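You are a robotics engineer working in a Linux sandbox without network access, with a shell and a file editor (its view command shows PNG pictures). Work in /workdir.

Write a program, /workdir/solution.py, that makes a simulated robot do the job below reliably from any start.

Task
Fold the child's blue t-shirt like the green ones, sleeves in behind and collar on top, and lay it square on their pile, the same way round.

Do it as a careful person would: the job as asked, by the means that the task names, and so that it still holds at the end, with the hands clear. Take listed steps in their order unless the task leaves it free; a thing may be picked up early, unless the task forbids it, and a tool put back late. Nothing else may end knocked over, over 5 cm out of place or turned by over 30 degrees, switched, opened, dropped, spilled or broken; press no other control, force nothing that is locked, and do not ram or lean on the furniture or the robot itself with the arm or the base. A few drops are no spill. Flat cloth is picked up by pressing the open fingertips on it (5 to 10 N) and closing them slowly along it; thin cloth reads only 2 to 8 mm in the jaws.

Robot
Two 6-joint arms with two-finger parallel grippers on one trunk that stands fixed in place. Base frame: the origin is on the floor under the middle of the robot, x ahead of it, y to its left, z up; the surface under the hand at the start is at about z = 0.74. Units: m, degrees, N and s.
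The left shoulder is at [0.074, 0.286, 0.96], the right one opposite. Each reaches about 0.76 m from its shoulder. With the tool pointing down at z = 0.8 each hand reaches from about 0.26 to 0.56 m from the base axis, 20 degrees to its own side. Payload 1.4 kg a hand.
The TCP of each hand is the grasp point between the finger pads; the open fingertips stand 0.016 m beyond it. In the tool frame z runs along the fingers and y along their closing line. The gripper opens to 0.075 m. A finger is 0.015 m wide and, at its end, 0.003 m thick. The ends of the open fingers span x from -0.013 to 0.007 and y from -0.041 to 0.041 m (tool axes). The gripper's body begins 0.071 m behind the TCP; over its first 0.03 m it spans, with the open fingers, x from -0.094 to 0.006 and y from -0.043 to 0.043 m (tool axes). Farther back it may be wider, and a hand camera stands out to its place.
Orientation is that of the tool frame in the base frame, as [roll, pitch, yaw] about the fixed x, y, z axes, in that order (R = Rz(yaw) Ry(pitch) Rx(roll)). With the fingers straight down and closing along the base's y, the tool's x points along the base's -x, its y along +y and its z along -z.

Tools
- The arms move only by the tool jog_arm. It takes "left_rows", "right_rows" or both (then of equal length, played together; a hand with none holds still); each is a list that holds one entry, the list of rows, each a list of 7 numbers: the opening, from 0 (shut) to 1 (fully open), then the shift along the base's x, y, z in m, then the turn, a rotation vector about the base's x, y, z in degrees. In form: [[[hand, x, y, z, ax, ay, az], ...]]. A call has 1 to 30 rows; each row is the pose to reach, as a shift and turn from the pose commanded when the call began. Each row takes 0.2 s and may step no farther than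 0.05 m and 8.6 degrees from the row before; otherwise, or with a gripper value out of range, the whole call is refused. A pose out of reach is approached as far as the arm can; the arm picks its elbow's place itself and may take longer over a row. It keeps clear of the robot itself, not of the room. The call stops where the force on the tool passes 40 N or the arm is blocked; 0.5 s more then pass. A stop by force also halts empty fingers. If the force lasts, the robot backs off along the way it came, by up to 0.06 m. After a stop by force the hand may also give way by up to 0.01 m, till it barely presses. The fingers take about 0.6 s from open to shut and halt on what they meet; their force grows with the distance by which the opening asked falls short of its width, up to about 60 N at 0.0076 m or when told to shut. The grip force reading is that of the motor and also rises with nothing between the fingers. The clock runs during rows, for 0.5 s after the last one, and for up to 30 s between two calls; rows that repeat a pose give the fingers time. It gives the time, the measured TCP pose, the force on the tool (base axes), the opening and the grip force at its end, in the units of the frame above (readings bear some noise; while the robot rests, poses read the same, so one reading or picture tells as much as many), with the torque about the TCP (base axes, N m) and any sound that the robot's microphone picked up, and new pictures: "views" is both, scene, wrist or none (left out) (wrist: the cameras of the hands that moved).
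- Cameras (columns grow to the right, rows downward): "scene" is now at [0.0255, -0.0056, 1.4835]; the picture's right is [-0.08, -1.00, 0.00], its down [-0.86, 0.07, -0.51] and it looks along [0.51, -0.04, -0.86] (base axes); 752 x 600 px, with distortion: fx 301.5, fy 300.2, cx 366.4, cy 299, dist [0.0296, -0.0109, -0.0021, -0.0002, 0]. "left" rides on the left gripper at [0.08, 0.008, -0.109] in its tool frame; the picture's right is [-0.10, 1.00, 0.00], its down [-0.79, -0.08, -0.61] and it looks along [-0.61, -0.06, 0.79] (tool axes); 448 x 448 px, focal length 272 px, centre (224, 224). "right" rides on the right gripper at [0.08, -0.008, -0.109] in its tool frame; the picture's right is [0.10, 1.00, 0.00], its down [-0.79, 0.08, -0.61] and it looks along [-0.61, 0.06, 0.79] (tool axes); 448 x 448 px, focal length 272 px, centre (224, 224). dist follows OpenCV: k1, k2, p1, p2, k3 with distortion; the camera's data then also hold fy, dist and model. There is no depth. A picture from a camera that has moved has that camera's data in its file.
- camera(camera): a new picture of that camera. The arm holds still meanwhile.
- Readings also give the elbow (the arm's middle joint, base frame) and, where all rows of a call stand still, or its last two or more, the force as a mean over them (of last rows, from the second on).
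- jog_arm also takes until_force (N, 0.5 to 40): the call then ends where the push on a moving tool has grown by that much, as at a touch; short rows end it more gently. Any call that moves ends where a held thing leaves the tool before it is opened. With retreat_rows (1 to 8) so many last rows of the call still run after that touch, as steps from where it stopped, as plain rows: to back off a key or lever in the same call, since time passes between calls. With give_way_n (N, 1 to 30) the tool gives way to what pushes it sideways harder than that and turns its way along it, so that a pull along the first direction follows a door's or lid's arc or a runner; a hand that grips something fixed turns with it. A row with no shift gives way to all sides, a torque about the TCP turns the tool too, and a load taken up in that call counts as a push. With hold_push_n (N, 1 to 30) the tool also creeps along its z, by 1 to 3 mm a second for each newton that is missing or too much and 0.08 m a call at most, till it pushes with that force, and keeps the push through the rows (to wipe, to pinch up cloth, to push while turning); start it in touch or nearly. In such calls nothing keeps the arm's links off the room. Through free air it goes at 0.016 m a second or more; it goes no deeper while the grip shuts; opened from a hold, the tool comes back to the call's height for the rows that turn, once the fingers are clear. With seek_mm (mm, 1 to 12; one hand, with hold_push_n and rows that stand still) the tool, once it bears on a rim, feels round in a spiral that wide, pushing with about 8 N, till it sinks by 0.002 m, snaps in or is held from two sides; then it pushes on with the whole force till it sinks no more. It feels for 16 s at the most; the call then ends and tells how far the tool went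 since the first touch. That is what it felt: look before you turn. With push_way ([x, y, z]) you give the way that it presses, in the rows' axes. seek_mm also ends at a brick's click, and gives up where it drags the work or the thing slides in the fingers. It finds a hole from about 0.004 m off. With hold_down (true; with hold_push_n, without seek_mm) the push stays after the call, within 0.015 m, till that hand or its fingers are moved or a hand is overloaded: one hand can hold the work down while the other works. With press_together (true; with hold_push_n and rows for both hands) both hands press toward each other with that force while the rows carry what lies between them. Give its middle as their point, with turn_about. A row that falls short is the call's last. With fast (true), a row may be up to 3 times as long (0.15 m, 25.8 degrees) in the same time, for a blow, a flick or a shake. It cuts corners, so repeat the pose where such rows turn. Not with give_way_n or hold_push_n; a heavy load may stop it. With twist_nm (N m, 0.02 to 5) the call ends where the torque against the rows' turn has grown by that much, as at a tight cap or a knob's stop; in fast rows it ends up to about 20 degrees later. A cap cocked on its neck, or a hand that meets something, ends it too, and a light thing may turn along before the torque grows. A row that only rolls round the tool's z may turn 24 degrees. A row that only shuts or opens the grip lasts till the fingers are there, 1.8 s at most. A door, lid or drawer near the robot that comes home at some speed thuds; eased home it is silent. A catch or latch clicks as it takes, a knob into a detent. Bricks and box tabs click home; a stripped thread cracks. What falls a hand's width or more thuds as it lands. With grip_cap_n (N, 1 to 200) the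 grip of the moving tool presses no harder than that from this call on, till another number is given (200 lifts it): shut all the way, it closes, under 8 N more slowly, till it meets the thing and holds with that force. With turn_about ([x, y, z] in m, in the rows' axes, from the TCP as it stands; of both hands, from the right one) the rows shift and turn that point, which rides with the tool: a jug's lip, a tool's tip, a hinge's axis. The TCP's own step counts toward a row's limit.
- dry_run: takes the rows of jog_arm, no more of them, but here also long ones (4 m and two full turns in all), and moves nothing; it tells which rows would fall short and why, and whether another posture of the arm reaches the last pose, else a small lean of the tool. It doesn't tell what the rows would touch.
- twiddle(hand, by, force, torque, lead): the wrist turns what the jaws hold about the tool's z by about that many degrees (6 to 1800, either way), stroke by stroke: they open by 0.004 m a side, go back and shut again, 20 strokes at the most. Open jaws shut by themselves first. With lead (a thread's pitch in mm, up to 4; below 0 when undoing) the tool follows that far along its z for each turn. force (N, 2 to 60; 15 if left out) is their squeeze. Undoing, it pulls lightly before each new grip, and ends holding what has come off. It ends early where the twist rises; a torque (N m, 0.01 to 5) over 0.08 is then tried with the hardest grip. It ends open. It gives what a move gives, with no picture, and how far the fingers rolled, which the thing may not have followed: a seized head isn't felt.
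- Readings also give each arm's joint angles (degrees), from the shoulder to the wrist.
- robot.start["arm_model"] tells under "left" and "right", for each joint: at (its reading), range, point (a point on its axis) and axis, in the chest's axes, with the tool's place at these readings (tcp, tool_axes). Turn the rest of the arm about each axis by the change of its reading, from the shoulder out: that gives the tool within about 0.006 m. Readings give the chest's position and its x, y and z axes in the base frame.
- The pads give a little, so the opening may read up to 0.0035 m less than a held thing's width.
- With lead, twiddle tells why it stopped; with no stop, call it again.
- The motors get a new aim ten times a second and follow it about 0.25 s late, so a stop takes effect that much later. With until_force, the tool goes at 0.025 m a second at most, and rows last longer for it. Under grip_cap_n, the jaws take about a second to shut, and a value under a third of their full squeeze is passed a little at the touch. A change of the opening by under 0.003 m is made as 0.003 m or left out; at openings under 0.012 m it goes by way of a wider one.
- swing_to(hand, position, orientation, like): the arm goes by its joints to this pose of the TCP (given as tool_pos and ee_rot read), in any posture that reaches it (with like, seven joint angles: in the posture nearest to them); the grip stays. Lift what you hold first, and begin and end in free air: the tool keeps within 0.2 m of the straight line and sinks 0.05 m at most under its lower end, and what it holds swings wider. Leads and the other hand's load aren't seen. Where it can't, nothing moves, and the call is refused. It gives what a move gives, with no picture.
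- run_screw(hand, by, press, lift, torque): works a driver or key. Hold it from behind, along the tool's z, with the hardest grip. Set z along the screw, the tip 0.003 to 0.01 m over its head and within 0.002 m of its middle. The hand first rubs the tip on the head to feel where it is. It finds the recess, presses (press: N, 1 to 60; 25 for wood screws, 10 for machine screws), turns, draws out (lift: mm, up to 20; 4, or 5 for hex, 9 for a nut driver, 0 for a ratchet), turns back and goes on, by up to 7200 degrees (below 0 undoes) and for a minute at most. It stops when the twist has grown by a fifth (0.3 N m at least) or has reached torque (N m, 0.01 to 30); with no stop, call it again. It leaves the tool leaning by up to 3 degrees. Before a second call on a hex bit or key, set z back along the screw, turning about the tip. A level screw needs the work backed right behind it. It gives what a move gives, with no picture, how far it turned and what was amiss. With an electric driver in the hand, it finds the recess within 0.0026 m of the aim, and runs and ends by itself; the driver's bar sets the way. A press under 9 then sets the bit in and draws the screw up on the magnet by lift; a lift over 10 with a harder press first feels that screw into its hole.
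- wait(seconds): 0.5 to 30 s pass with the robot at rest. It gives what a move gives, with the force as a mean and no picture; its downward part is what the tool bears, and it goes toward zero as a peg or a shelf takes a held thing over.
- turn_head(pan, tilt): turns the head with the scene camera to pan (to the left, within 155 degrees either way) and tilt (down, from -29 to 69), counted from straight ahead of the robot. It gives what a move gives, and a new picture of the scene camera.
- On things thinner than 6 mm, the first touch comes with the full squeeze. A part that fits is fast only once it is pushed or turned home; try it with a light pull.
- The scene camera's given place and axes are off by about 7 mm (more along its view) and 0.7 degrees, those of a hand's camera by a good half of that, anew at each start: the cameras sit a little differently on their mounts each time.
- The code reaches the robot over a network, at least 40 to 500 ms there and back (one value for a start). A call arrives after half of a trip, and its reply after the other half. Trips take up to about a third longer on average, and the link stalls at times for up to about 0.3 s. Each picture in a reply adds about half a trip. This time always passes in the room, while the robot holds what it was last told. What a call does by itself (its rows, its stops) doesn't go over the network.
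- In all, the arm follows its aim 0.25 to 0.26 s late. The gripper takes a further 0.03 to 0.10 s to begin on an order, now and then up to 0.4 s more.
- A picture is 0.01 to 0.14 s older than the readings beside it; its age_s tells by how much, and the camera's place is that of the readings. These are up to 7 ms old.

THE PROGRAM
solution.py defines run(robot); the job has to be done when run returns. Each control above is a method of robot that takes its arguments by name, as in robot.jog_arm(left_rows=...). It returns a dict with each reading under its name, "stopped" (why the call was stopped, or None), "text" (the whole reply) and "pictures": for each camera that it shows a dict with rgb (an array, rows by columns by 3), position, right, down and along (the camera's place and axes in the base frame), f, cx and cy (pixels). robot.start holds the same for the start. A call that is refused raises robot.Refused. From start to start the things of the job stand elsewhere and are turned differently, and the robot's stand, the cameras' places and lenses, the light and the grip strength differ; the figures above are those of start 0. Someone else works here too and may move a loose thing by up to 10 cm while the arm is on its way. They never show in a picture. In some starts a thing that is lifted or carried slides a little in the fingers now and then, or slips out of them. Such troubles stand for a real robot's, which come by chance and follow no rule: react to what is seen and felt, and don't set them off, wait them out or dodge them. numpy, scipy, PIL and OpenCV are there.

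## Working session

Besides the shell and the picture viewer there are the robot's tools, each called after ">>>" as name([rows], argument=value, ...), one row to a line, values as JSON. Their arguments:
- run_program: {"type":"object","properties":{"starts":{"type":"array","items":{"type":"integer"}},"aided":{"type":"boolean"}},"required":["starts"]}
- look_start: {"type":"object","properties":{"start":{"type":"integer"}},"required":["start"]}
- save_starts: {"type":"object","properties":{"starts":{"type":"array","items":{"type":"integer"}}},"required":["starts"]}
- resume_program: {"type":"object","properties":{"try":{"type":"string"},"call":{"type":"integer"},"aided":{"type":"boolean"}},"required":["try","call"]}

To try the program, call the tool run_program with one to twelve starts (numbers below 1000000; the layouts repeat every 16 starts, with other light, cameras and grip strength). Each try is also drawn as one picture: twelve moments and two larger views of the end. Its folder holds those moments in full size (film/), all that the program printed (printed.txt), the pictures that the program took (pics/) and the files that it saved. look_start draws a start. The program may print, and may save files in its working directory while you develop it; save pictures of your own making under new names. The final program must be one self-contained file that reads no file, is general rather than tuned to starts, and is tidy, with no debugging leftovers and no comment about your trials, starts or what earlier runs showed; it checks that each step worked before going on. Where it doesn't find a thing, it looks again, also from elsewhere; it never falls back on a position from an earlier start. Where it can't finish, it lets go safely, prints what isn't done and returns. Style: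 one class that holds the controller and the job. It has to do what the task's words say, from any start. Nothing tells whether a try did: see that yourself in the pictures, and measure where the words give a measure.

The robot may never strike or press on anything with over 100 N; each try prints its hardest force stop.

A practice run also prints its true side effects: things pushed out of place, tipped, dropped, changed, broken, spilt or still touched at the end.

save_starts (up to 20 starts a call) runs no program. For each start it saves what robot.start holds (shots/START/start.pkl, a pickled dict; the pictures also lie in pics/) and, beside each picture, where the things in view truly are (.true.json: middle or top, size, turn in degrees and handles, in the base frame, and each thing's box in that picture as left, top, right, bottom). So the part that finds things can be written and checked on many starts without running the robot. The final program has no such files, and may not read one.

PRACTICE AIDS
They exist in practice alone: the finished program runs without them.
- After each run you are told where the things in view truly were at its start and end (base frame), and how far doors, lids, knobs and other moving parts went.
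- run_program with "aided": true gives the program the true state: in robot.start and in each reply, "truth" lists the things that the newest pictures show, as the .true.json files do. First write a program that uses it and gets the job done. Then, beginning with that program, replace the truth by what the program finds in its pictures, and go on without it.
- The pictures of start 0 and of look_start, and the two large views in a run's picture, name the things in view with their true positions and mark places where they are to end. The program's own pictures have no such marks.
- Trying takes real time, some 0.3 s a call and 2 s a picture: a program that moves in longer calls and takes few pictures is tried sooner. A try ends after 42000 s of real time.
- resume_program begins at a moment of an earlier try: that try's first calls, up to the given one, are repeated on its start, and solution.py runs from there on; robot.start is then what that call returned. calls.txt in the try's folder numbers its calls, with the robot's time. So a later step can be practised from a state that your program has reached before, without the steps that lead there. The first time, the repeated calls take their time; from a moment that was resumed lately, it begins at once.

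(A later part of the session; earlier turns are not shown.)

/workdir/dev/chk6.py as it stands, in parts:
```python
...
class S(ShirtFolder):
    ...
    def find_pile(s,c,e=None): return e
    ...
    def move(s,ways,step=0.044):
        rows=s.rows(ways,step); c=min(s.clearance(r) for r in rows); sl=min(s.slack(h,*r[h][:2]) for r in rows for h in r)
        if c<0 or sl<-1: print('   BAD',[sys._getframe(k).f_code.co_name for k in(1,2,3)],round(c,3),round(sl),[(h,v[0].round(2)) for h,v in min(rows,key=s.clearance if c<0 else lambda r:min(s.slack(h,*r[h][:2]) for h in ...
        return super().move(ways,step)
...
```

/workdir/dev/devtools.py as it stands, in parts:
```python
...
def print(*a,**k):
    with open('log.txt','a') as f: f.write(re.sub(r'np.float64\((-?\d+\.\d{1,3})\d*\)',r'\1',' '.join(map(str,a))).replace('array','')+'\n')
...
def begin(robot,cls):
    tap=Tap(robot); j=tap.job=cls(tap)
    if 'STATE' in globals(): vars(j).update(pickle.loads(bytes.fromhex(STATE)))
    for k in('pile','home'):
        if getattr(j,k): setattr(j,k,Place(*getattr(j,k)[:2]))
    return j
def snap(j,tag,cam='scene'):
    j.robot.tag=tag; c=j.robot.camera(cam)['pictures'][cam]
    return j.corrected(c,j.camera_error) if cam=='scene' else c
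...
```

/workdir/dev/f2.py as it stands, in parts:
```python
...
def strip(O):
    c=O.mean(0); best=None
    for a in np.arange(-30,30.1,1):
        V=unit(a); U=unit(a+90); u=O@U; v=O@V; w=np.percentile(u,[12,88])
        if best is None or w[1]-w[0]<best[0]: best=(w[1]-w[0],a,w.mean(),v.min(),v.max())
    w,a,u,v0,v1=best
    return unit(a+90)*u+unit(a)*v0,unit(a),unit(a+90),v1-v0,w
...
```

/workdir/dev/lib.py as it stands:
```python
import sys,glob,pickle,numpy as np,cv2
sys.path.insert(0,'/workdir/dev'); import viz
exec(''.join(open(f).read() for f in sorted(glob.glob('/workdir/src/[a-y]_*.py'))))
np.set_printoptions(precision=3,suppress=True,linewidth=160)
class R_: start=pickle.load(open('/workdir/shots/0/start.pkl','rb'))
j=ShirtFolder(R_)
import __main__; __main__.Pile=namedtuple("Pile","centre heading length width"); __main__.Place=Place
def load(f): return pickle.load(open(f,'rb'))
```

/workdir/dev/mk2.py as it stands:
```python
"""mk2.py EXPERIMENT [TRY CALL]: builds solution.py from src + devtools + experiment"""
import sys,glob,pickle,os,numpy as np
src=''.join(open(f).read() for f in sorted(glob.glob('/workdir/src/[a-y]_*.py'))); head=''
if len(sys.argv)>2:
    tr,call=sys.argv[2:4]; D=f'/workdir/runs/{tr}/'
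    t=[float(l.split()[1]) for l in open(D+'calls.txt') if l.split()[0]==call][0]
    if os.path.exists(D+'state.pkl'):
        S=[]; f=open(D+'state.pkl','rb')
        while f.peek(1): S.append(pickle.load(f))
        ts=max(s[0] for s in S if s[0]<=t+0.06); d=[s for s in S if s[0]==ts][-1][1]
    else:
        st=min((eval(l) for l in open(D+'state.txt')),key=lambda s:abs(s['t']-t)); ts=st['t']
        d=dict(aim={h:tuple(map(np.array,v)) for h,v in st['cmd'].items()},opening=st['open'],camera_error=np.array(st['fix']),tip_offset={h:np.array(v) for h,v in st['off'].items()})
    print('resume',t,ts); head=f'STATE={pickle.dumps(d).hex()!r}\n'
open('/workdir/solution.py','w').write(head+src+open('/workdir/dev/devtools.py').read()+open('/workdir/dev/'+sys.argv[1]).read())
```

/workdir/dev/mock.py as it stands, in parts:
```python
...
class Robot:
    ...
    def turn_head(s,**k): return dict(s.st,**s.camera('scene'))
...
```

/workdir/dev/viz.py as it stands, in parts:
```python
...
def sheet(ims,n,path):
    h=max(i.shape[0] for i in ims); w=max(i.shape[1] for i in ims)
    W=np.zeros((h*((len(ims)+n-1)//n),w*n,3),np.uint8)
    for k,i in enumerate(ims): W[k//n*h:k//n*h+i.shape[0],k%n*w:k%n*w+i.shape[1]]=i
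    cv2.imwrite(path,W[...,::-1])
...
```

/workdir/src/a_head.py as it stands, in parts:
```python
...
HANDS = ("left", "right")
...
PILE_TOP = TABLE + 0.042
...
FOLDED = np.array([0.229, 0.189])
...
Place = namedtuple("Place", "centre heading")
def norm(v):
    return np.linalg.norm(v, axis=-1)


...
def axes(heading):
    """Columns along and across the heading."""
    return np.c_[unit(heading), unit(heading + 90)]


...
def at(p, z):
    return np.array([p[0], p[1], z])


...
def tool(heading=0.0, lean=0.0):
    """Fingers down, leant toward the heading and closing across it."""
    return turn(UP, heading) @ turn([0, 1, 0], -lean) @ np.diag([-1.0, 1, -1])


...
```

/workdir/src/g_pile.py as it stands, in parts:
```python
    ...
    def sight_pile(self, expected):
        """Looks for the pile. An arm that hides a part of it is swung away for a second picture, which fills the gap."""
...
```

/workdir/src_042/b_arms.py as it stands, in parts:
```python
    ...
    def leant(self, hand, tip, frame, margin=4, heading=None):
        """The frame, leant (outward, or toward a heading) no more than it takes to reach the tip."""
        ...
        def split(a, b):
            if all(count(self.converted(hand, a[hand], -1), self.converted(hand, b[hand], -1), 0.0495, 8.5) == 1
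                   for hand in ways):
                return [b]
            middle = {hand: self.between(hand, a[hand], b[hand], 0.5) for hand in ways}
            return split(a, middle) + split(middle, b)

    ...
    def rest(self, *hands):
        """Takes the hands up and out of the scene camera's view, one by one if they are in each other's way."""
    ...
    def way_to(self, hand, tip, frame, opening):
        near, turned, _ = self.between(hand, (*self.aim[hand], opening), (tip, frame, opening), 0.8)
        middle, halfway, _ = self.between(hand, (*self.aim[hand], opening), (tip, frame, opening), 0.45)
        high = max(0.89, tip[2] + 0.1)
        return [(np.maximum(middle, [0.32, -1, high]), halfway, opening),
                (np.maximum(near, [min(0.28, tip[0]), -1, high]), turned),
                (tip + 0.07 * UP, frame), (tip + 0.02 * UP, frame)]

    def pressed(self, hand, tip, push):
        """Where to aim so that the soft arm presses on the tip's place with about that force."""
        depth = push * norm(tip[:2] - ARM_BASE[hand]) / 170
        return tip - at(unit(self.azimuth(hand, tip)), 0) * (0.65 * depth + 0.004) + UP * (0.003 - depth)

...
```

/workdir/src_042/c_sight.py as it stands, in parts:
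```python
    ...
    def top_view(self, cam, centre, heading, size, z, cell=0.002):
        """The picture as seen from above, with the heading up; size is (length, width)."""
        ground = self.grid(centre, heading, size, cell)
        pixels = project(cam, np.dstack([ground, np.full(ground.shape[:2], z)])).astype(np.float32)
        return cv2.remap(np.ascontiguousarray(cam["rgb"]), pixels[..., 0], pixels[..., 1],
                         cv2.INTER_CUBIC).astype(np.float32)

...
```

>>> run_program(starts=[81,17,85,21,83,93,94,28], aided=true)

```text
start 81: the program ran to its end; ended at 507 s after 437 calls; force stops 0; side effects: none; picture: runs/043_start81/film.png
truly, at the start (base frame, m): blue t-shirt middle [0.412, -0.279, 0.766], its own corners (two of the hem, then the upper outer ends) [[0.421, -0.296, 0.741], [0.435, -0.23, 0.741], [0.443, -0.189, 0.745], [0.412, -0.378, 0.741]], the middle of its top edge [0.49, -0.194, 0.741], 24% lying open; folded green t-shirt middle [0.137, -0.625, 0.771], turned -134.0 degrees; folded green t-shirt middle [0.138, -0.622, 0.75], turned -137.0 degrees
truly, at the end (base frame, m): blue t-shirt middle [0.66, -0.184, 0.767], its own corners (two of the hem, then the upper outer ends) [[0.579, -0.255, 0.742], [0.584, -0.152, 0.741], [0.705, -0.122, 0.741], [0.716, -0.221, 0.741]], the middle of its top edge [0.722, -0.134, 0.742], 24% lying open; folded green t-shirt middle [0.166, -0.627, 0.771], turned -129.0 degrees; folded green t-shirt middle [0.156, -0.615, 0.75], turned -129.0 degrees

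start 17: the program ran to its end; ended at 738 s after 679 calls; force stops 0; side effects: guest pile was pushed out of place; guest pile was pushed out of place; picture: runs/043_start17/film.png
truly, at the start (base frame, m): blue t-shirt middle [0.412, -0.279, 0.766], its own corners (two of the hem, then the upper outer ends) [[0.421, -0.296, 0.741], [0.435, -0.23, 0.741], [0.443, -0.189, 0.745], [0.412, -0.378, 0.741]], the middle of its top edge [0.49, -0.194, 0.741], 24% lying open; folded green t-shirt middle [0.137, -0.625, 0.771], turned -134.0 degrees; folded green t-shirt middle [0.138, -0.622, 0.75], turned -137.0 degrees
truly, at the end (base frame, m): blue t-shirt middle [0.665, -0.186, 0.769], its own corners (two of the hem, then the upper outer ends) [[0.595, -0.256, 0.741], [0.597, -0.176, 0.741], [0.716, -0.139, 0.741], [0.733, -0.195, 0.747]], the middle of its top edge [0.742, -0.122, 0.742], 22% lying open; folded green t-shirt middle [0.09, -0.632, 0.771], turned 1.0 degrees; folded green t-shirt middle [0.086, -0.534, 0.75], turned 37.0 degrees

start 85: the program ran to its end; ended at 652 s after 667 calls; force stops 2, the hardest at 40 N; side effects: guest pile was pushed out of place; guest pile was pushed out of place; picture: runs/043_start85/film.png
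truly, at the start (base frame, m): blue t-shirt middle [0.461, 0.237, 0.766], its own corners (two of the hem, then the upper outer ends) [[0.477, 0.247, 0.741], [0.411, 0.257, 0.741], [0.369, 0.263, 0.745], [0.56, 0.242, 0.741]], the middle of its top edge [0.372, 0.31, 0.741], 24% lying open; folded green t-shirt middle [0.667, -0.056, 0.771], turned -16.0 degrees
truly, at the end (base frame, m): blue t-shirt middle [0.724, 0.142, 0.762], its own corners (two of the hem, then the upper outer ends) [[0.743, 0.14, 0.741], [0.673, 0.107, 0.742], [0.643, 0.198, 0.741], [0.794, 0.174, 0.752]], the middle of its top edge [0.673, 0.23, 0.742], 23% lying open

start 21: the program ran to its end; ended at 682 s after 394 calls; force stops 2, the hardest at 75 N; side effects: guest pile tipped; guest pile on the floor; guest pile was pushed out of place; guest pile was pushed out of place; guest pile was dropped, not set down; picture: runs/043_start21/film.png
truly, at the start (base frame, m): blue t-shirt middle [0.461, 0.237, 0.766], its own corners (two of the hem, then the upper outer ends) [[0.477, 0.247, 0.741], [0.411, 0.257, 0.741], [0.369, 0.263, 0.745], [0.56, 0.242, 0.741]], the middle of its top edge [0.372, 0.31, 0.741], 24% lying open
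truly, at the end (base frame, m): blue t-shirt middle [0.743, 0.128, 0.766], its own corners (two of the hem, then the upper outer ends) [[0.845, 0.122, 0.746], [0.691, 0.104, 0.741], [0.643, 0.115, 0.746], [0.821, 0.183, 0.741]], the middle of its top edge [0.655, 0.134, 0.742], 22% lying open

start 83: the program ran to its end; ended at 458 s after 301 calls; force stops 0; side effects: none; picture: runs/043_start83/film.png
truly, at the start (base frame, m): blue t-shirt middle [0.488, 0.094, 0.766], its own corners (two of the hem, then the upper outer ends) [[0.507, 0.095, 0.741], [0.452, 0.134, 0.741], [0.418, 0.158, 0.745], [0.579, 0.054, 0.741]], the middle of its top edge [0.441, 0.199, 0.741], 24% lying open; folded green t-shirt middle [0.537, -0.32, 0.771], turned -96.0 degrees; folded green t-shirt middle [0.536, -0.322, 0.75], turned -98.0 degrees
truly, at the end (base frame, m): blue t-shirt middle [0.747, -0.015, 0.764], its own corners (two of the hem, then the upper outer ends) [[0.787, 0.006, 0.742], [0.703, -0.012, 0.746], [0.671, 0.012, 0.75], [0.851, -0.04, 0.741]], the middle of its top edge [0.692, 0.033, 0.742], 21% lying open

start 93: the program ran to its end; ended at 449 s after 311 calls; force stops 0; side effects: guest pile was pushed out of place; guest pile was pushed out of place; picture: runs/043_start93/film.png
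truly, at the start (base frame, m): blue t-shirt middle [0.436, 0.221, 0.766], its own corners (two of the hem, then the upper outer ends) [[0.451, 0.21, 0.741], [0.434, 0.275, 0.741], [0.423, 0.316, 0.745], [0.478, 0.132, 0.741]], the middle of its top edge [0.468, 0.332, 0.741], 24% lying open; folded green t-shirt middle [0.538, -0.224, 0.771], turned -66.0 degrees; folded green t-shirt middle [0.535, -0.222, 0.75], turned -69.0 degrees
truly, at the end (base frame, m): blue t-shirt middle [0.721, -0.013, 0.775], its own corners (two of the hem, then the upper outer ends) [[0.793, -0.024, 0.742], [0.734, 0.004, 0.756], [0.719, -0.009, 0.753], [0.777, -0.059, 0.742]], the middle of its top edge [0.737, 0.095, 0.741], 16% lying open

start 94: the program ran to its end; ended at 616 s after 417 calls; force stops 1, the hardest at 88 N; side effects: guest pile was pushed out of place; guest pile was pushed out of place; picture: runs/043_start94/film.png
truly, at the start (base frame, m): blue t-shirt middle [0.441, -0.004, 0.766], its own corners (two of the hem, then the upper outer ends) [[0.458, -0.014, 0.741], [0.434, 0.049, 0.741], [0.419, 0.088, 0.745], [0.494, -0.088, 0.741]], the middle of its top edge [0.461, 0.109, 0.741], 24% lying open; folded green t-shirt middle [0.424, -0.464, 0.771], turned -77.0 degrees; folded green t-shirt middle [0.423, -0.455, 0.75], turned -80.0 degrees
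truly, at the end (base frame, m): blue t-shirt middle [0.684, 0.042, 0.77], its own corners (two of the hem, then the upper outer ends) [[0.611, 0.006, 0.741], [0.624, 0.084, 0.742], [0.66, 0.055, 0.752], [0.744, 0.028, 0.742]], the middle of its top edge [0.681, 0.112, 0.743], 21% lying open; folded green t-shirt middle [0.465, -0.544, 0.75], turned -77.0 degrees; folded green t-shirt middle [0.432, -0.361, 0.75], turned -71.0 degrees

start 28: the program ran to its end; ended at 1073 s after 1301 calls; force stops 0; side effects: guest pile was pushed out of place; guest pile was pushed out of place; picture: runs/043_start28/film.png
truly, at the start (base frame, m): blue t-shirt middle [0.433, -0.046, 0.766], its own corners (two of the hem, then the upper outer ends) [[0.452, -0.049, 0.741], [0.407, 0.0, 0.741], [0.378, 0.031, 0.745], [0.513, -0.105, 0.741]], the middle of its top edge [0.409, 0.066, 0.741], 24% lying open; folded green t-shirt middle [0.536, -0.441, 0.771], turned -117.0 degrees; folded green t-shirt middle [0.534, -0.432, 0.75], turned -120.0 degrees
truly, at the end (base frame, m): blue t-shirt middle [0.712, 0.027, 0.774], its own corners (two of the hem, then the upper outer ends) [[0.68, 0.067, 0.741], [0.759, 0.05, 0.742], [0.707, 0.061, 0.748], [0.784, 0.011, 0.741]], the middle of its top edge [0.672, 0.105, 0.753], 19% lying open; folded green t-shirt middle [0.482, -0.567, 0.75], turned -147.0 degrees
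```

```bash
cd /workdir && cat > dev/pm.py <<'EOF'
"""pm.py RUN N [starts]: pile moves, predicted and seen"""
import sys,glob,re
num=lambda s:[float(x) for x in re.findall(r'-?\d+\.?\d*(?:e-?\d+)?',s)]
f=lambda v:'(%d,%d,%d)'%(v[0]*1000,v[1]*1000,v[2])
for d in sorted(glob.glob(f'/workdir/runs/{sys.argv[1]}_*')):
    if len(sys.argv)>3 and d.split('start')[-1] not in sys.argv[3:]: continue
    print('==',d[-7:]); pend=None; n=0; last=tr=mv=''
    for l in open(d+'/log.txt'):
        if l.startswith('   pic'): v=num(l.split(']]')[-1])[2:]; tr=''.join(f(v[k:k+3]) for k in range(0,len(v),3))
        elif l.startswith(('slide_pile','push_pile')): mv=l.split('|')[-1][0]+(' STOP' if 'STOP' in l else '')
        elif l.startswith(('SLIDE_PILE','PUSH_PILE')): a,b=l.rsplit('] ',1) if l.strip().endswith('None') else l.split('] Place'); pend=f"{l[:5]} {mv} {last} goal {f(num(a))} exp {f(num(b)) if 'None' not in b else None}"; mv=''
        elif l.startswith('SIGHT_PILE'):
            last=f(num(l))
            if pend and n<int(sys.argv[2]): print(' ',pend,'seen',last,'true',tr); n+=1
            pend=None
EOF
python dev/pm.py 043 7
```

```text
== start17
  SLIDE r (150,-631,-51) goal (412,-344,34) exp (412,-344,34) seen (415,-373,60) true (402,-375,60)(393,-371,57)
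  SLIDE r (415,-373,60) goal (412,-344,34) exp (412,-318,35) seen (403,-343,36) true (393,-344,34)(392,-350,34)
  PUSH_ r (403,-343,37) goal (149,-630,-51) exp (176,-531,-12) seen (181,-457,-11) true 
  PUSH_ r (181,-457,-11) goal (149,-630,-51) exp (197,-417,-20) seen (189,-420,-20) true (198,-428,-26)(199,-430,-20)
  PUSH_ r (189,-420,-20) goal (149,-630,-51) exp (189,-476,-33) seen (170,-457,-37) true 
  PUSH_ r (170,-457,-37) goal (149,-630,-51) exp (88,-611,-73) seen (86,-544,-83) true 
  PUSH_ r (86,-544,-83) goal (149,-630,-51) exp (188,-559,-60) seen (166,-544,-58) true 
== start21
  SLIDE l (678,-53,74) goal (575,588,-21) exp (574,587,-21) seen (590,587,26) true (578,566,33)
  SLIDE l (590,587,26) goal (520,609,-21) exp (517,620,-13) seen (523,563,-27) true (511,561,-26)(546,536,-50)
  SLIDE l (523,563,-27) goal (510,612,-21) exp (510,612,-21) seen (512,601,-20) true (498,595,-20)(538,577,-44)
  SLIDE l STOP (512,601,-21) goal (414,260,-26) exp (414,259,-27) seen (513,603,-19) true (499,596,-19)(540,578,-43)
  SLIDE l (513,603,-19) goal (414,260,-26) exp (414,260,-26) seen (431,256,-50) true (423,268,-42)
  SLIDE l (431,256,-50) goal (414,260,-26) exp (378,271,-26) seen (431,256,-50) true (423,268,-42)
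  SLIDE l (431,256,-50) goal (414,260,-26) exp (382,265,-28) seen (403,284,-14) true (387,284,-9)(431,271,-32)
== start28
  SLIDE r (543,-442,-26) goal (387,-25,5) exp (387,-25,5) seen (408,-29,23) true 
  SLIDE l (408,-29,23) goal (387,-25,5) exp (372,-9,5) seen (377,-17,1) true 
  PUSH_ l (376,-17,1) goal (543,-442,-26) exp (479,-299,-3) seen (378,-271,-17) true (373,-268,-20)(372,-271,-20)
  PUSH_ r (378,-271,-17) goal (543,-442,-26) exp (429,-453,13) seen (393,-456,13) true (386,-451,11)(390,-448,11)
  PUSH_ r (393,-456,13) goal (543,-442,-26) exp (400,-480,7) seen (397,-476,7) true (389,-474,6)(394,-471,7)
  PUSH_ r (397,-476,7) goal (543,-442,-26) exp (543,-442,-19) seen (539,-470,-14) true (533,-465,-17)(527,-469,-18)
  PUSH_  (539,-470,-14) goal (543,-442,-26) exp (543,-442,-26) seen (545,-448,-31) true (540,-447,-32)(533,-444,-33)
== start81
  SLIDE r (144,-612,-47) goal (378,-325,26) exp (378,-325,27) seen (403,-335,37) true (391,-336,37)(391,-341,34)
  SLIDE r (403,-335,37) goal (378,-325,26) exp (378,-325,26) seen (388,-331,26) true (379,-333,25)(373,-332,23)
  PUSH_ r (388,-331,26) goal (145,-613,-47) exp (352,-526,-27) seen (361,-478,-29) true (343,-498,-41)(365,-464,-30)
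  PUSH_ r (361,-478,-29) goal (145,-613,-47) exp (145,-613,-43) seen (197,-676,-49) true 
  PUSH_ r (197,-676,-49) goal (145,-613,-47) exp (235,-613,-66) seen (232,-611,-65) true 
  PUSH_ r (232,-611,-65) goal (145,-613,-47) exp (145,-613,-57) seen (166,-618,-64) true 
  SLIDE r (166,-619,-64) goal (384,-335,29) exp (384,-335,29) seen (404,-337,32) true (389,-344,29)(399,-339,38)
== start83
  SLIDE r (538,-325,-7) goal (538,-390,0) exp (538,-390,0) seen (537,-369,-1) true (537,-366,1)(535,-362,-2)
  SLIDE r (537,-370,-2) goal (405,14,-3) exp (404,14,-3) seen (405,-12,7) true 
  SLIDE l (405,-12,7) goal (405,14,-3) exp (405,15,-3) seen (401,8,-4) true 
  PUSH_ l (401,8,-4) goal (537,-325,-7) exp (524,-302,-6) seen (489,-286,-9) true (488,-282,-11)
  PUSH_ l (489,-286,-9) goal (537,-325,-7) exp (543,-312,-14) seen (542,-305,-11) true 
  SLIDE r (541,-305,-11) goal (541,-390,0) exp (541,-390,0) seen (538,-376,-2) true (539,-372,-3)(537,-366,-1)
  SLIDE r (539,-376,-2) goal (404,-8,1) exp (403,-9,0) seen (410,-29,10) true 
== start85
  SLIDE l (677,-53,73) goal (578,586,-21) exp (582,591,-11) seen (601,568,5) true 
  SLIDE l (601,568,5) goal (535,603,-21) exp (535,603,-20) seen (542,584,-30) true (535,573,-30)(539,580,-32)
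  SLIDE l (542,585,-30) goal (407,243,-22) exp (407,243,-23) seen (415,252,-39) true (409,246,-39)(414,252,-40)
  SLIDE l (415,252,-39) goal (407,243,-22) exp (381,243,-22) seen (401,253,-21) true (393,250,-18)(407,253,-33)
  PUSH_ l (400,253,-21) goal (677,-53,74) exp (398,190,-1) seen (390,190,-1) true 
  PUSH_ l (390,190,-1) goal (677,-53,74) exp (664,-66,60) seen (665,-86,40) true 
  PUSH_ r (665,-86,40) goal (677,-53,74) exp (688,-65,48) seen (690,-60,48) true 
== start93
  SLIDE r (548,-217,22) goal (548,-390,0) exp (548,-390,0) seen (561,-380,-6) true 
  SLIDE r (561,-379,-6) goal (387,-32,6) exp (386,-32,6) seen (432,-98,26) true 
  SLIDE l (432,-98,26) goal (387,-32,6) exp (387,-32,7) seen (387,-62,-8) true 
  SLIDE l (387,-62,-8) goal (387,-32,6) exp (383,-25,6) seen (377,-45,31) true 
  SLIDE l (377,-45,31) goal (387,-32,6) exp (385,9,7) seen (389,-28,23) true 
  SLIDE l (389,-28,23) goal (387,-32,6) exp (392,-65,7) seen (389,-28,23) true 
  SLIDE l (389,-28,23) goal (387,-32,6) exp (390,-67,7) seen (421,-61,-4) true 
== start94
  SLIDE r (419,-477,14) goal (386,22,-4) exp (386,22,-4) seen (407,-375,11) true (416,-392,8)(411,-338,12)
  SLIDE r (407,-375,11) goal (386,22,-4) exp (387,22,-4) seen (401,-316,8) true (410,-340,6)(400,-273,-4)
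  SLIDE l (401,-316,8) goal (386,22,-4) exp (387,22,-4) seen (394,-276,13) true (410,-340,6)(401,-203,-2)
  SLIDE l (394,-276,13) goal (386,22,-4) exp (386,22,-4) seen (383,-252,-89) true (410,-340,6)
  SLIDE r (383,-252,-89) goal (386,22,-4) exp (387,21,-4) seen (390,-248,16) true (410,-340,6)
  SLIDE l (390,-248,16) goal (386,22,-4) exp (387,22,-3) seen (390,-243,17) true (410,-340,6)
  SLIDE l (390,-243,17) goal (386,22,-4) exp (386,22,-4) seen (389,-246,17) true (410,-340,6)
```

```bash
cd /workdir && sed -n '/^NEAR/,$p' runs/043_start94/log.txt | grep '^slide' | head -9 | cut -c1-120; grep -h STOP runs/043_*/log.txt | sed -E 's/\((right|left) hand.*limit//; s/\(the readings.*one//' | cut -c1-200; cat > tmp/v.py <<'EOF'
exec(open('/workdir/dev/lib.py').read())
ims=[]
for s,k0,ctr in((94,2,(0.42,-0.33)),(21,0,(0.55,0.5)),(93,4,(0.42,-0.1))):
  F=sorted(glob.glob(f'/workdir/runs/043_start{s}/p*sight_pile.pkl'))[k0+1:k0+6]
  for f in F:
    c=load(f); ctr=np.array(ctr); S=0.56; cell=S/330
    im=np.clip(j.top_view(c,ctr,0,(S,S),0.77,cell),0,255).astype(np.uint8).copy()
    px=lambda p:tuple(np.round((S/2-((np.array(p)[:2]-ctr))[::-1])/cell).astype(int).tolist())
    G=[t for t in c['truth'] if 'green' in t['name']]; print(s,f[-25:-21],[(g['centre'],g['yaw']+90) for g in G])
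    for g,col in zip(G,[(255,255,0),(255,0,0)]):
        cv2.polylines(im,[np.array([px(np.array(g['centre'][:2])+axes(g['yaw']+90)@(FOLDED/2*q)) for q in([1,1],[1,-1],[-1,-1],[-1,1])])],True,col,1)
    ims.append(im)
viz.sheet(ims,5,'/workdir/tmp/r.png')
EOF
python tmp/v.py
```

```text
slide_pile<g t=119.8 w=535 |r [ 0.396 -0.425  0.808] e[ 1 -3  6] F[1 0 1] w0.0
slide_pile<g t=127.1 w=542 |r [0.383 0.086 0.827] e[ 1 -1  5] F[-5 -6 -1] w0.0
slide_pile<g t=135.2 w=549 |r [ 0.387 -0.328  0.806] e[-1  1  4] F[-2  0  2] w0.0
slide_pile<g t=141.3 w=555 |r [0.382 0.079 0.827] e[1 2 5] F[-7 -8 -2] w0.0
slide_pile<g t=151.6 w=564 |l [ 0.382 -0.255  0.805] e[1 4 3] F[-5  8  1] w0.0
slide_pile<g t=157.2 w=570 |l [0.381 0.086 0.82 ] e[ 1 -1 -2] F[-2  1 -2] w0.0
slide_pile<g t=167.0 w=578 |l [ 0.374 -0.231  0.807] e[2 1 5] F[ 4 -6  0] w0.0
slide_pile<g t=172.3 w=583 |l [0.379 0.08  0.821] e[ 0  2 -1] F[-1  1 -3] w0.0
slide_pile<g t=179.9 w=589 |r [ 0.444 -0.311  0.809] e[ 2 -1  7] F[-4  0  3] w0.0
slide_pile<g t=128.5 w=431 STOP=stopped in row 3  at 40 N  |l [0.503 0.54  0.783] e[ 99 345 -39] F[-1  0  1] w0.0
push_pile<g t=182.9 w=497 STOP=stopped in row 23  at 75 N  |l [0.339 0.178 0.758] e[ 14 -15 -66] F[ 0  0 -1] w74.9
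slide_pile<g t=497.9 w=1094 STOP=stopped in row 3  at 40 N  |l [0.526 0.526 0.783] e[139 335 -39] F[-2 -1 -2] w0.0
push_pile<g t=608.7 w=1229 STOP=stopped in row 17  at 40 N  |l [0.404 0.054 0.752] e[-133   98  -72] F[ 1 -1  0] w75.0
run<<module> t=92.1 w=263 STOP=stopped in row 5  at 88 N  |r [ 0.44  -0.009  0.88 ] e[-250   -9   80] F[10  8  0] w9.7
94 p031 [([0.424, -0.464, 0.771], 13.0), ([0.423, -0.455, 0.75], 10.0)]
94 p033 [([0.416, -0.392, 0.75], 8.0), ([0.411, -0.338, 0.771], 12.0)]
94 p035 [([0.41, -0.34, 0.75], 6.0), ([0.4, -0.273, 0.771], -4.0)]
94 p037 [([0.41, -0.34, 0.75], 6.0), ([0.401, -0.203, 0.764], -2.0)]
94 p039 [([0.41, -0.34, 0.75], 6.0)]
21 p024 []
21 p026 [([0.578, 0.566, 0.75], 33.0)]
21 p028 [([0.511, 0.561, 0.75], -26.0), ([0.546, 0.536, 0.771], -50.0)]
21 p030 [([0.498, 0.595, 0.75], -20.0), ([0.538, 0.577, 0.771], -44.0)]
21 p035 [([0.498, 0.595, 0.75], -20.0), ([0.538, 0.577, 0.771], -44.0)]
93 p034 []
93 p036 []
93 p038 []
93 p040 []
93 p042 []
```

View /workdir/tmp/r.png

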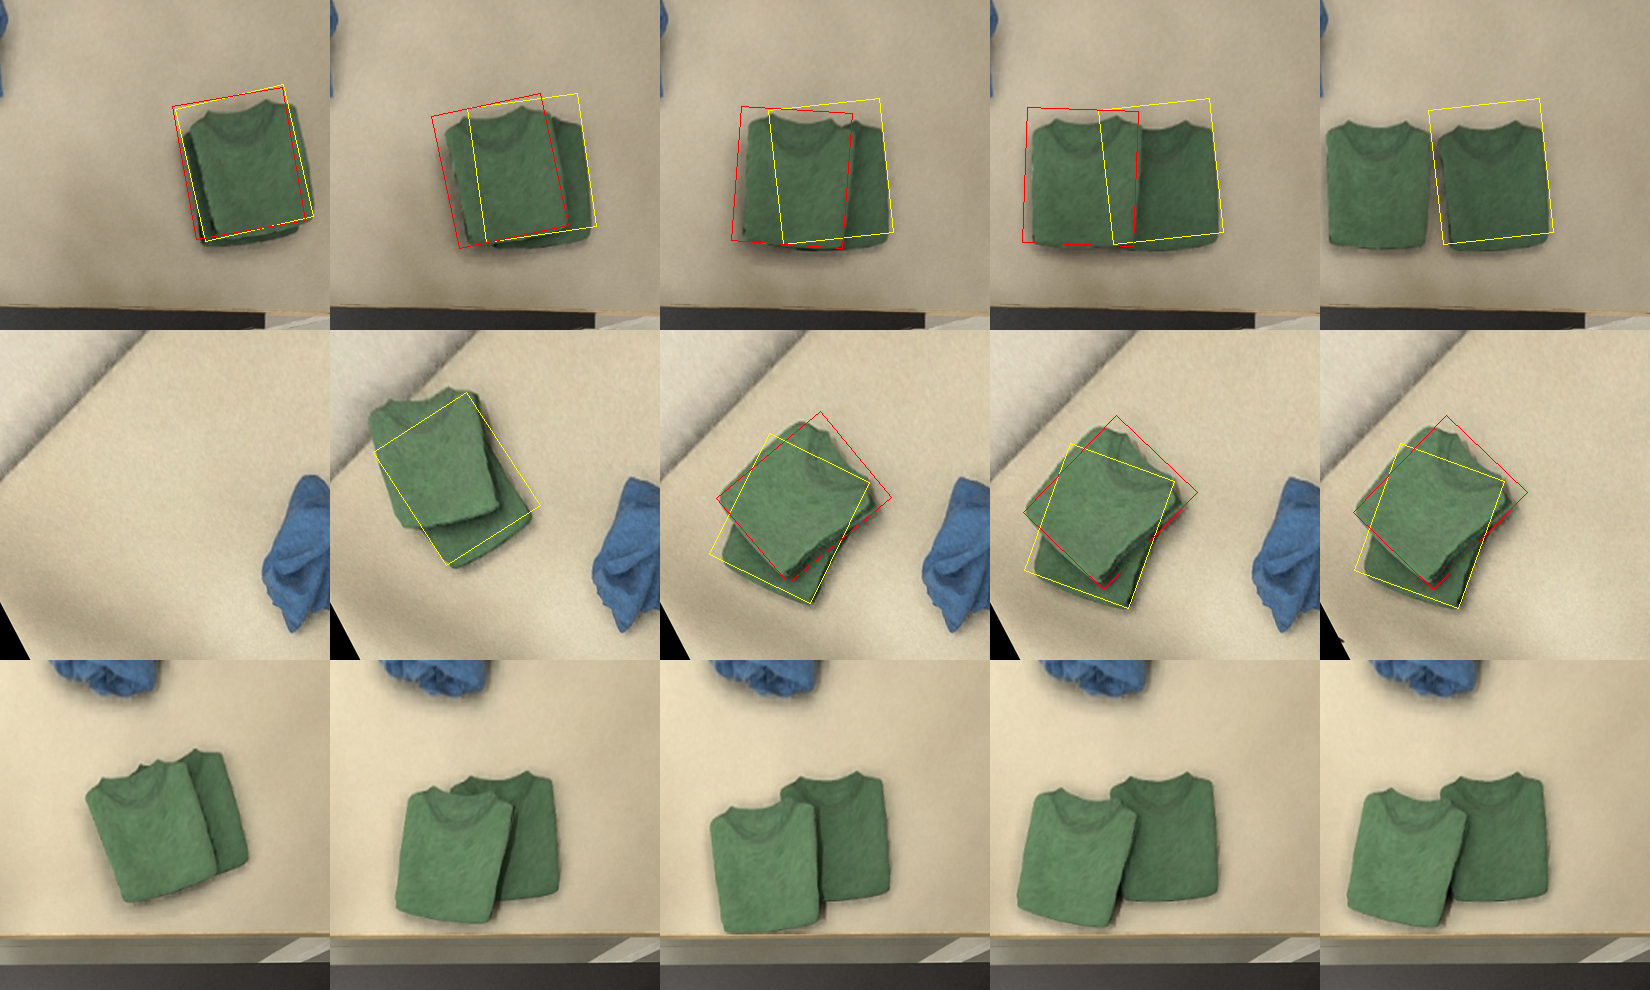

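```bash
cd /workdir && cat > dev/u8.py <<'EOF'
import traceback
def run(robot):
    j=begin(robot,ShirtFolder)
    try:
        j.rest(*HANDS); j.reading=robot.turn_head(pan=-20,tilt=58); h='right'
        def state():
            j.rest(h); c=snap(j,'s'); G=sorted([t for t in j.robot.truth if 'green' in t['name']],key=lambda t:-t['centre'][2])
            if len(G)==2: return [Place(np.array(g['centre'][:2]),g['yaw']+90) for g in G],True
            p=j.find_pile(c,j.pile); return [p,p],False
        S,ok=state()
        for N,step,line,off in [(4,.022,0,0),(10,.022,0,0),(4,.008,0,0),(4,.022,90,0),(10,.022,90,0),(10,.022,90,-0.02),(16,.012,90,0),(4,.022,0,0.025),(2,.022,0,0)]:
            for y in(-0.32,-0.52):
                j.pile=S[0]; a=S[0].centre; b=np.array([0.43,y]); d=(b-a)/norm(b-a); a,b=a+off*d,b+off*d
                fr=lambda p:j.leant(h,at(p,PILE_TOP),tool(-line*0.85),4,-line*0.85)
                j.move({h:j.way_to(h,at(a,PILE_TOP),fr(a),1.0)})
                j.move({h:[(j.pressed(h,at(a,PILE_TOP),0),fr(a)),(j.pressed(h,at(a,PILE_TOP),N),fr(a),None,3),(j.pressed(h,at(b,PILE_TOP),N),fr(b))]},step)
                F=j.reading['right_force']; j.move({h:[(at(b,PILE_TOP+0.04),fr(b))]},0.02)
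                T,ok2=state(); mv=[int(1000*(t.centre-s.centre)@d) for s,t in zip(S,T)]
                print('RESULT',(N,step,line,off),'asked',int(1000*norm(b-a)),'moved',mv,'turned',[round(t.heading-s.heading) for s,t in zip(S,T)],'Fz',round(F[2]),'' if ok and ok2 else '?')
                S,ok=T,ok2
    except Exception: print(traceback.format_exc())
EOF
python dev/mk2.py u8.py
```

```text
(no output)
```

>>> run_program(starts=[94,82,73], aided=true)

```text
start 94: the program ran to its end; ended at 212 s after 93 calls; force stops 0; side effects: none; picture: runs/044_start94/film.png
truly, at the start (base frame, m): blue t-shirt middle [0.441, -0.004, 0.766], its own corners (two of the hem, then the upper outer ends) [[0.458, -0.014, 0.741], [0.434, 0.049, 0.741], [0.419, 0.088, 0.745], [0.494, -0.088, 0.741]], the middle of its top edge [0.461, 0.109, 0.741], 24% lying open; folded green t-shirt middle [0.424, -0.464, 0.771], turned -77.0 degrees; folded green t-shirt middle [0.423, -0.455, 0.75], turned -80.0 degrees
truly, at the end (base frame, m): blue t-shirt middle [0.441, -0.004, 0.766], its own corners (two of the hem, then the upper outer ends) [[0.458, -0.014, 0.741], [0.434, 0.049, 0.741], [0.419, 0.088, 0.745], [0.494, -0.088, 0.741]], the middle of its top edge [0.461, 0.109, 0.741], 24% lying open; folded green t-shirt middle [0.434, -0.456, 0.771], turned -95.0 degrees; folded green t-shirt middle [0.434, -0.496, 0.75], turned -98.0 degrees

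start 82: the program ran to its end; ended at 236 s after 93 calls; force stops 0; side effects: guest pile was pushed out of place; picture: runs/044_start82/film.png
truly, at the start (base frame, m): blue t-shirt middle [0.554, -0.13, 0.766], its own corners (two of the hem, then the upper outer ends) [[0.568, -0.143, 0.741], [0.559, -0.077, 0.741], [0.553, -0.035, 0.745], [0.586, -0.224, 0.741]], the middle of its top edge [0.599, -0.024, 0.741], 24% lying open; folded green t-shirt middle [0.497, -0.482, 0.771], turned -81.0 degrees; folded green t-shirt middle [0.497, -0.474, 0.75], turned -84.0 degrees
truly, at the end (base frame, m): blue t-shirt middle [0.554, -0.13, 0.766], its own corners (two of the hem, then the upper outer ends) [[0.568, -0.143, 0.741], [0.559, -0.077, 0.741], [0.553, -0.035, 0.745], [0.586, -0.224, 0.741]], the middle of its top edge [0.599, -0.024, 0.741], 24% lying open; folded green t-shirt middle [0.431, -0.453, 0.771], turned -76.0 degrees; folded green t-shirt middle [0.432, -0.472, 0.75], turned -80.0 degrees

start 73: the program ran to its end; ended at 186 s after 93 calls; force stops 0; side effects: none; picture: runs/044_start73/film.png
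truly, at the start (base frame, m): blue t-shirt middle [0.454, -0.022, 0.766], its own corners (two of the hem, then the upper outer ends) [[0.472, -0.027, 0.741], [0.432, 0.027, 0.741], [0.407, 0.06, 0.745], [0.527, -0.089, 0.741]], the middle of its top edge [0.442, 0.092, 0.741], 24% lying open; folded green t-shirt middle [0.462, -0.37, 0.771], turned -86.0 degrees; folded green t-shirt middle [0.462, -0.365, 0.75], turned -89.0 degrees
truly, at the end (base frame, m): blue t-shirt middle [0.454, -0.022, 0.766], its own corners (two of the hem, then the upper outer ends) [[0.472, -0.027, 0.741], [0.432, 0.027, 0.741], [0.407, 0.06, 0.745], [0.527, -0.089, 0.741]], the middle of its top edge [0.442, 0.092, 0.741], 24% lying open; folded green t-shirt middle [0.426, -0.355, 0.771], turned -104.0 degrees; folded green t-shirt middle [0.425, -0.354, 0.75], turned -107.0 degrees
```

```bash
cd /workdir && paste <(grep RESULT runs/044_start94/log.txt | cut -c8-) <(grep RESULT runs/044_start82/log.txt | sed 's/.*asked//') <(grep RESULT runs/044_start73/log.txt | sed 's/.*asked//') | sed 's/moved//g; s/turned//g'; grep -h -A8 Trace runs/044*/log.txt
```

```text
(4, 0.022, 0, 0) asked 144  [131, 130]  [2, 2] Fz 2 	 175  [160, 155]  [-9, -9] Fz 1 	 59  [41, 41]  [-4, -4] Fz 1 
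(4, 0.022, 0, 0) asked 187  [159, 156]  [-6, -5] Fz 1 	 186  [168, 172]  [-7, -7] Fz 3 	 185  [154, 156]  [-3, -3] Fz 4 
(10, 0.022, 0, 0) asked 172  [153, 152]  [1, 0] Fz 8 	 183  [166, 165]  [0, 0] Fz 7 	 169  [142, 142]  [1, 1] Fz 6 
(10, 0.022, 0, 0) asked 181  [155, 155]  [-1, -1] Fz 6 	 183  [156, 155]  [-1, 0] Fz 8 	 173  [135, 135]  [-1, -1] Fz 9 
(4, 0.008, 0, 0) asked 175  [153, 153]  [2, 3] Fz 2 	 174  [158, 158]  [1, 0] Fz 3 	 163  [140, 140]  [0, 1] Fz 2 
(4, 0.008, 0, 0) asked 178  [145, 145]  [-4, -4] Fz 2 	 185  [168, 165]  [-3, -3] Fz 2 	 178  [149, 149]  [0, -1] Fz 3 
(4, 0.022, 90, 0) asked 167  [135, 125]  [35, 34] Fz 2 	 183  [143, 150]  [27, 27] Fz 1 	 171  [138, 140]  [26, 27] Fz 4 
(4, 0.022, 90, 0) asked 170  [118, 115]  [-47, -46] Fz 3 	 161  [104, 110]  [-20, -19] Fz 3 	 167  [127, 124]  [-20, -21] Fz 3 
(10, 0.022, 90, 0) asked 149  [135, 134]  [-1, -1] Fz 8 	 143  [126, 126]  [0, -1] Fz 3 	 158  [135, 140]  [7, 7] Fz 8 
(10, 0.022, 90, 0) asked 186  [152, 153]  [-1, -1] Fz 4 	 183  [148, 147]  [2, 3] Fz 7 	 177  [133, 138]  [-6, -6] Fz 7 
(10, 0.022, 90, -0.02) asked 167  [148, 147]  [0, 0] Fz 3 	 166  [147, 147]  [-1, -2] Fz 6 	 156  [135, 138]  [2, 3] Fz 7 
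(10, 0.022, 90, -0.02) asked 181  [148, 147]  [0, 0] Fz 6 	 181  [148, 147]  [2, 2] Fz 8 	 179  [127, 134]  [-17, -18] Fz 7 
(16, 0.012, 90, 0) asked 167  [145, 145]  [1, 1] Fz 16 	 168  [146, 146]  [0, 0] Fz 15 	 148  [127, 124]  [2, 2] Fz 11 
(16, 0.012, 90, 0) asked 179  [133, 133]  [-1, -1] Fz 14 	 179  [135, 134]  [0, 1] Fz 13 	 179  [135, 132]  [-3, -3] Fz 12 
(4, 0.022, 0, 0.025) asked 155  [139, 119]  [0, 0] Fz 2 	 157  [137, 142]  [10, 10] Fz 0 	 156  [135, 134]  [1, 1] Fz 0 
(4, 0.022, 0, 0.025) asked 184  [169, 168]  [0, 0] Fz 2 	 180  [163, 165]  [-2, -3] Fz 1 	 180  [154, 153]  [-1, -1] Fz 4 
(2, 0.022, 0, 0) asked 185  [151, 120]  [4, 4] Fz 2 	 183  [109, 78]  [8, 8] Fz 1 	 174  [138, 138]  [-2, -2] Fz 0 
(2, 0.022, 0, 0) asked 167  [102, 92]  [-2, -3] Fz 1 	 126  [59, 55]  [-2, -3] Fz 2 	 165  [0, 0]  [0, 0] Fz 1 
```

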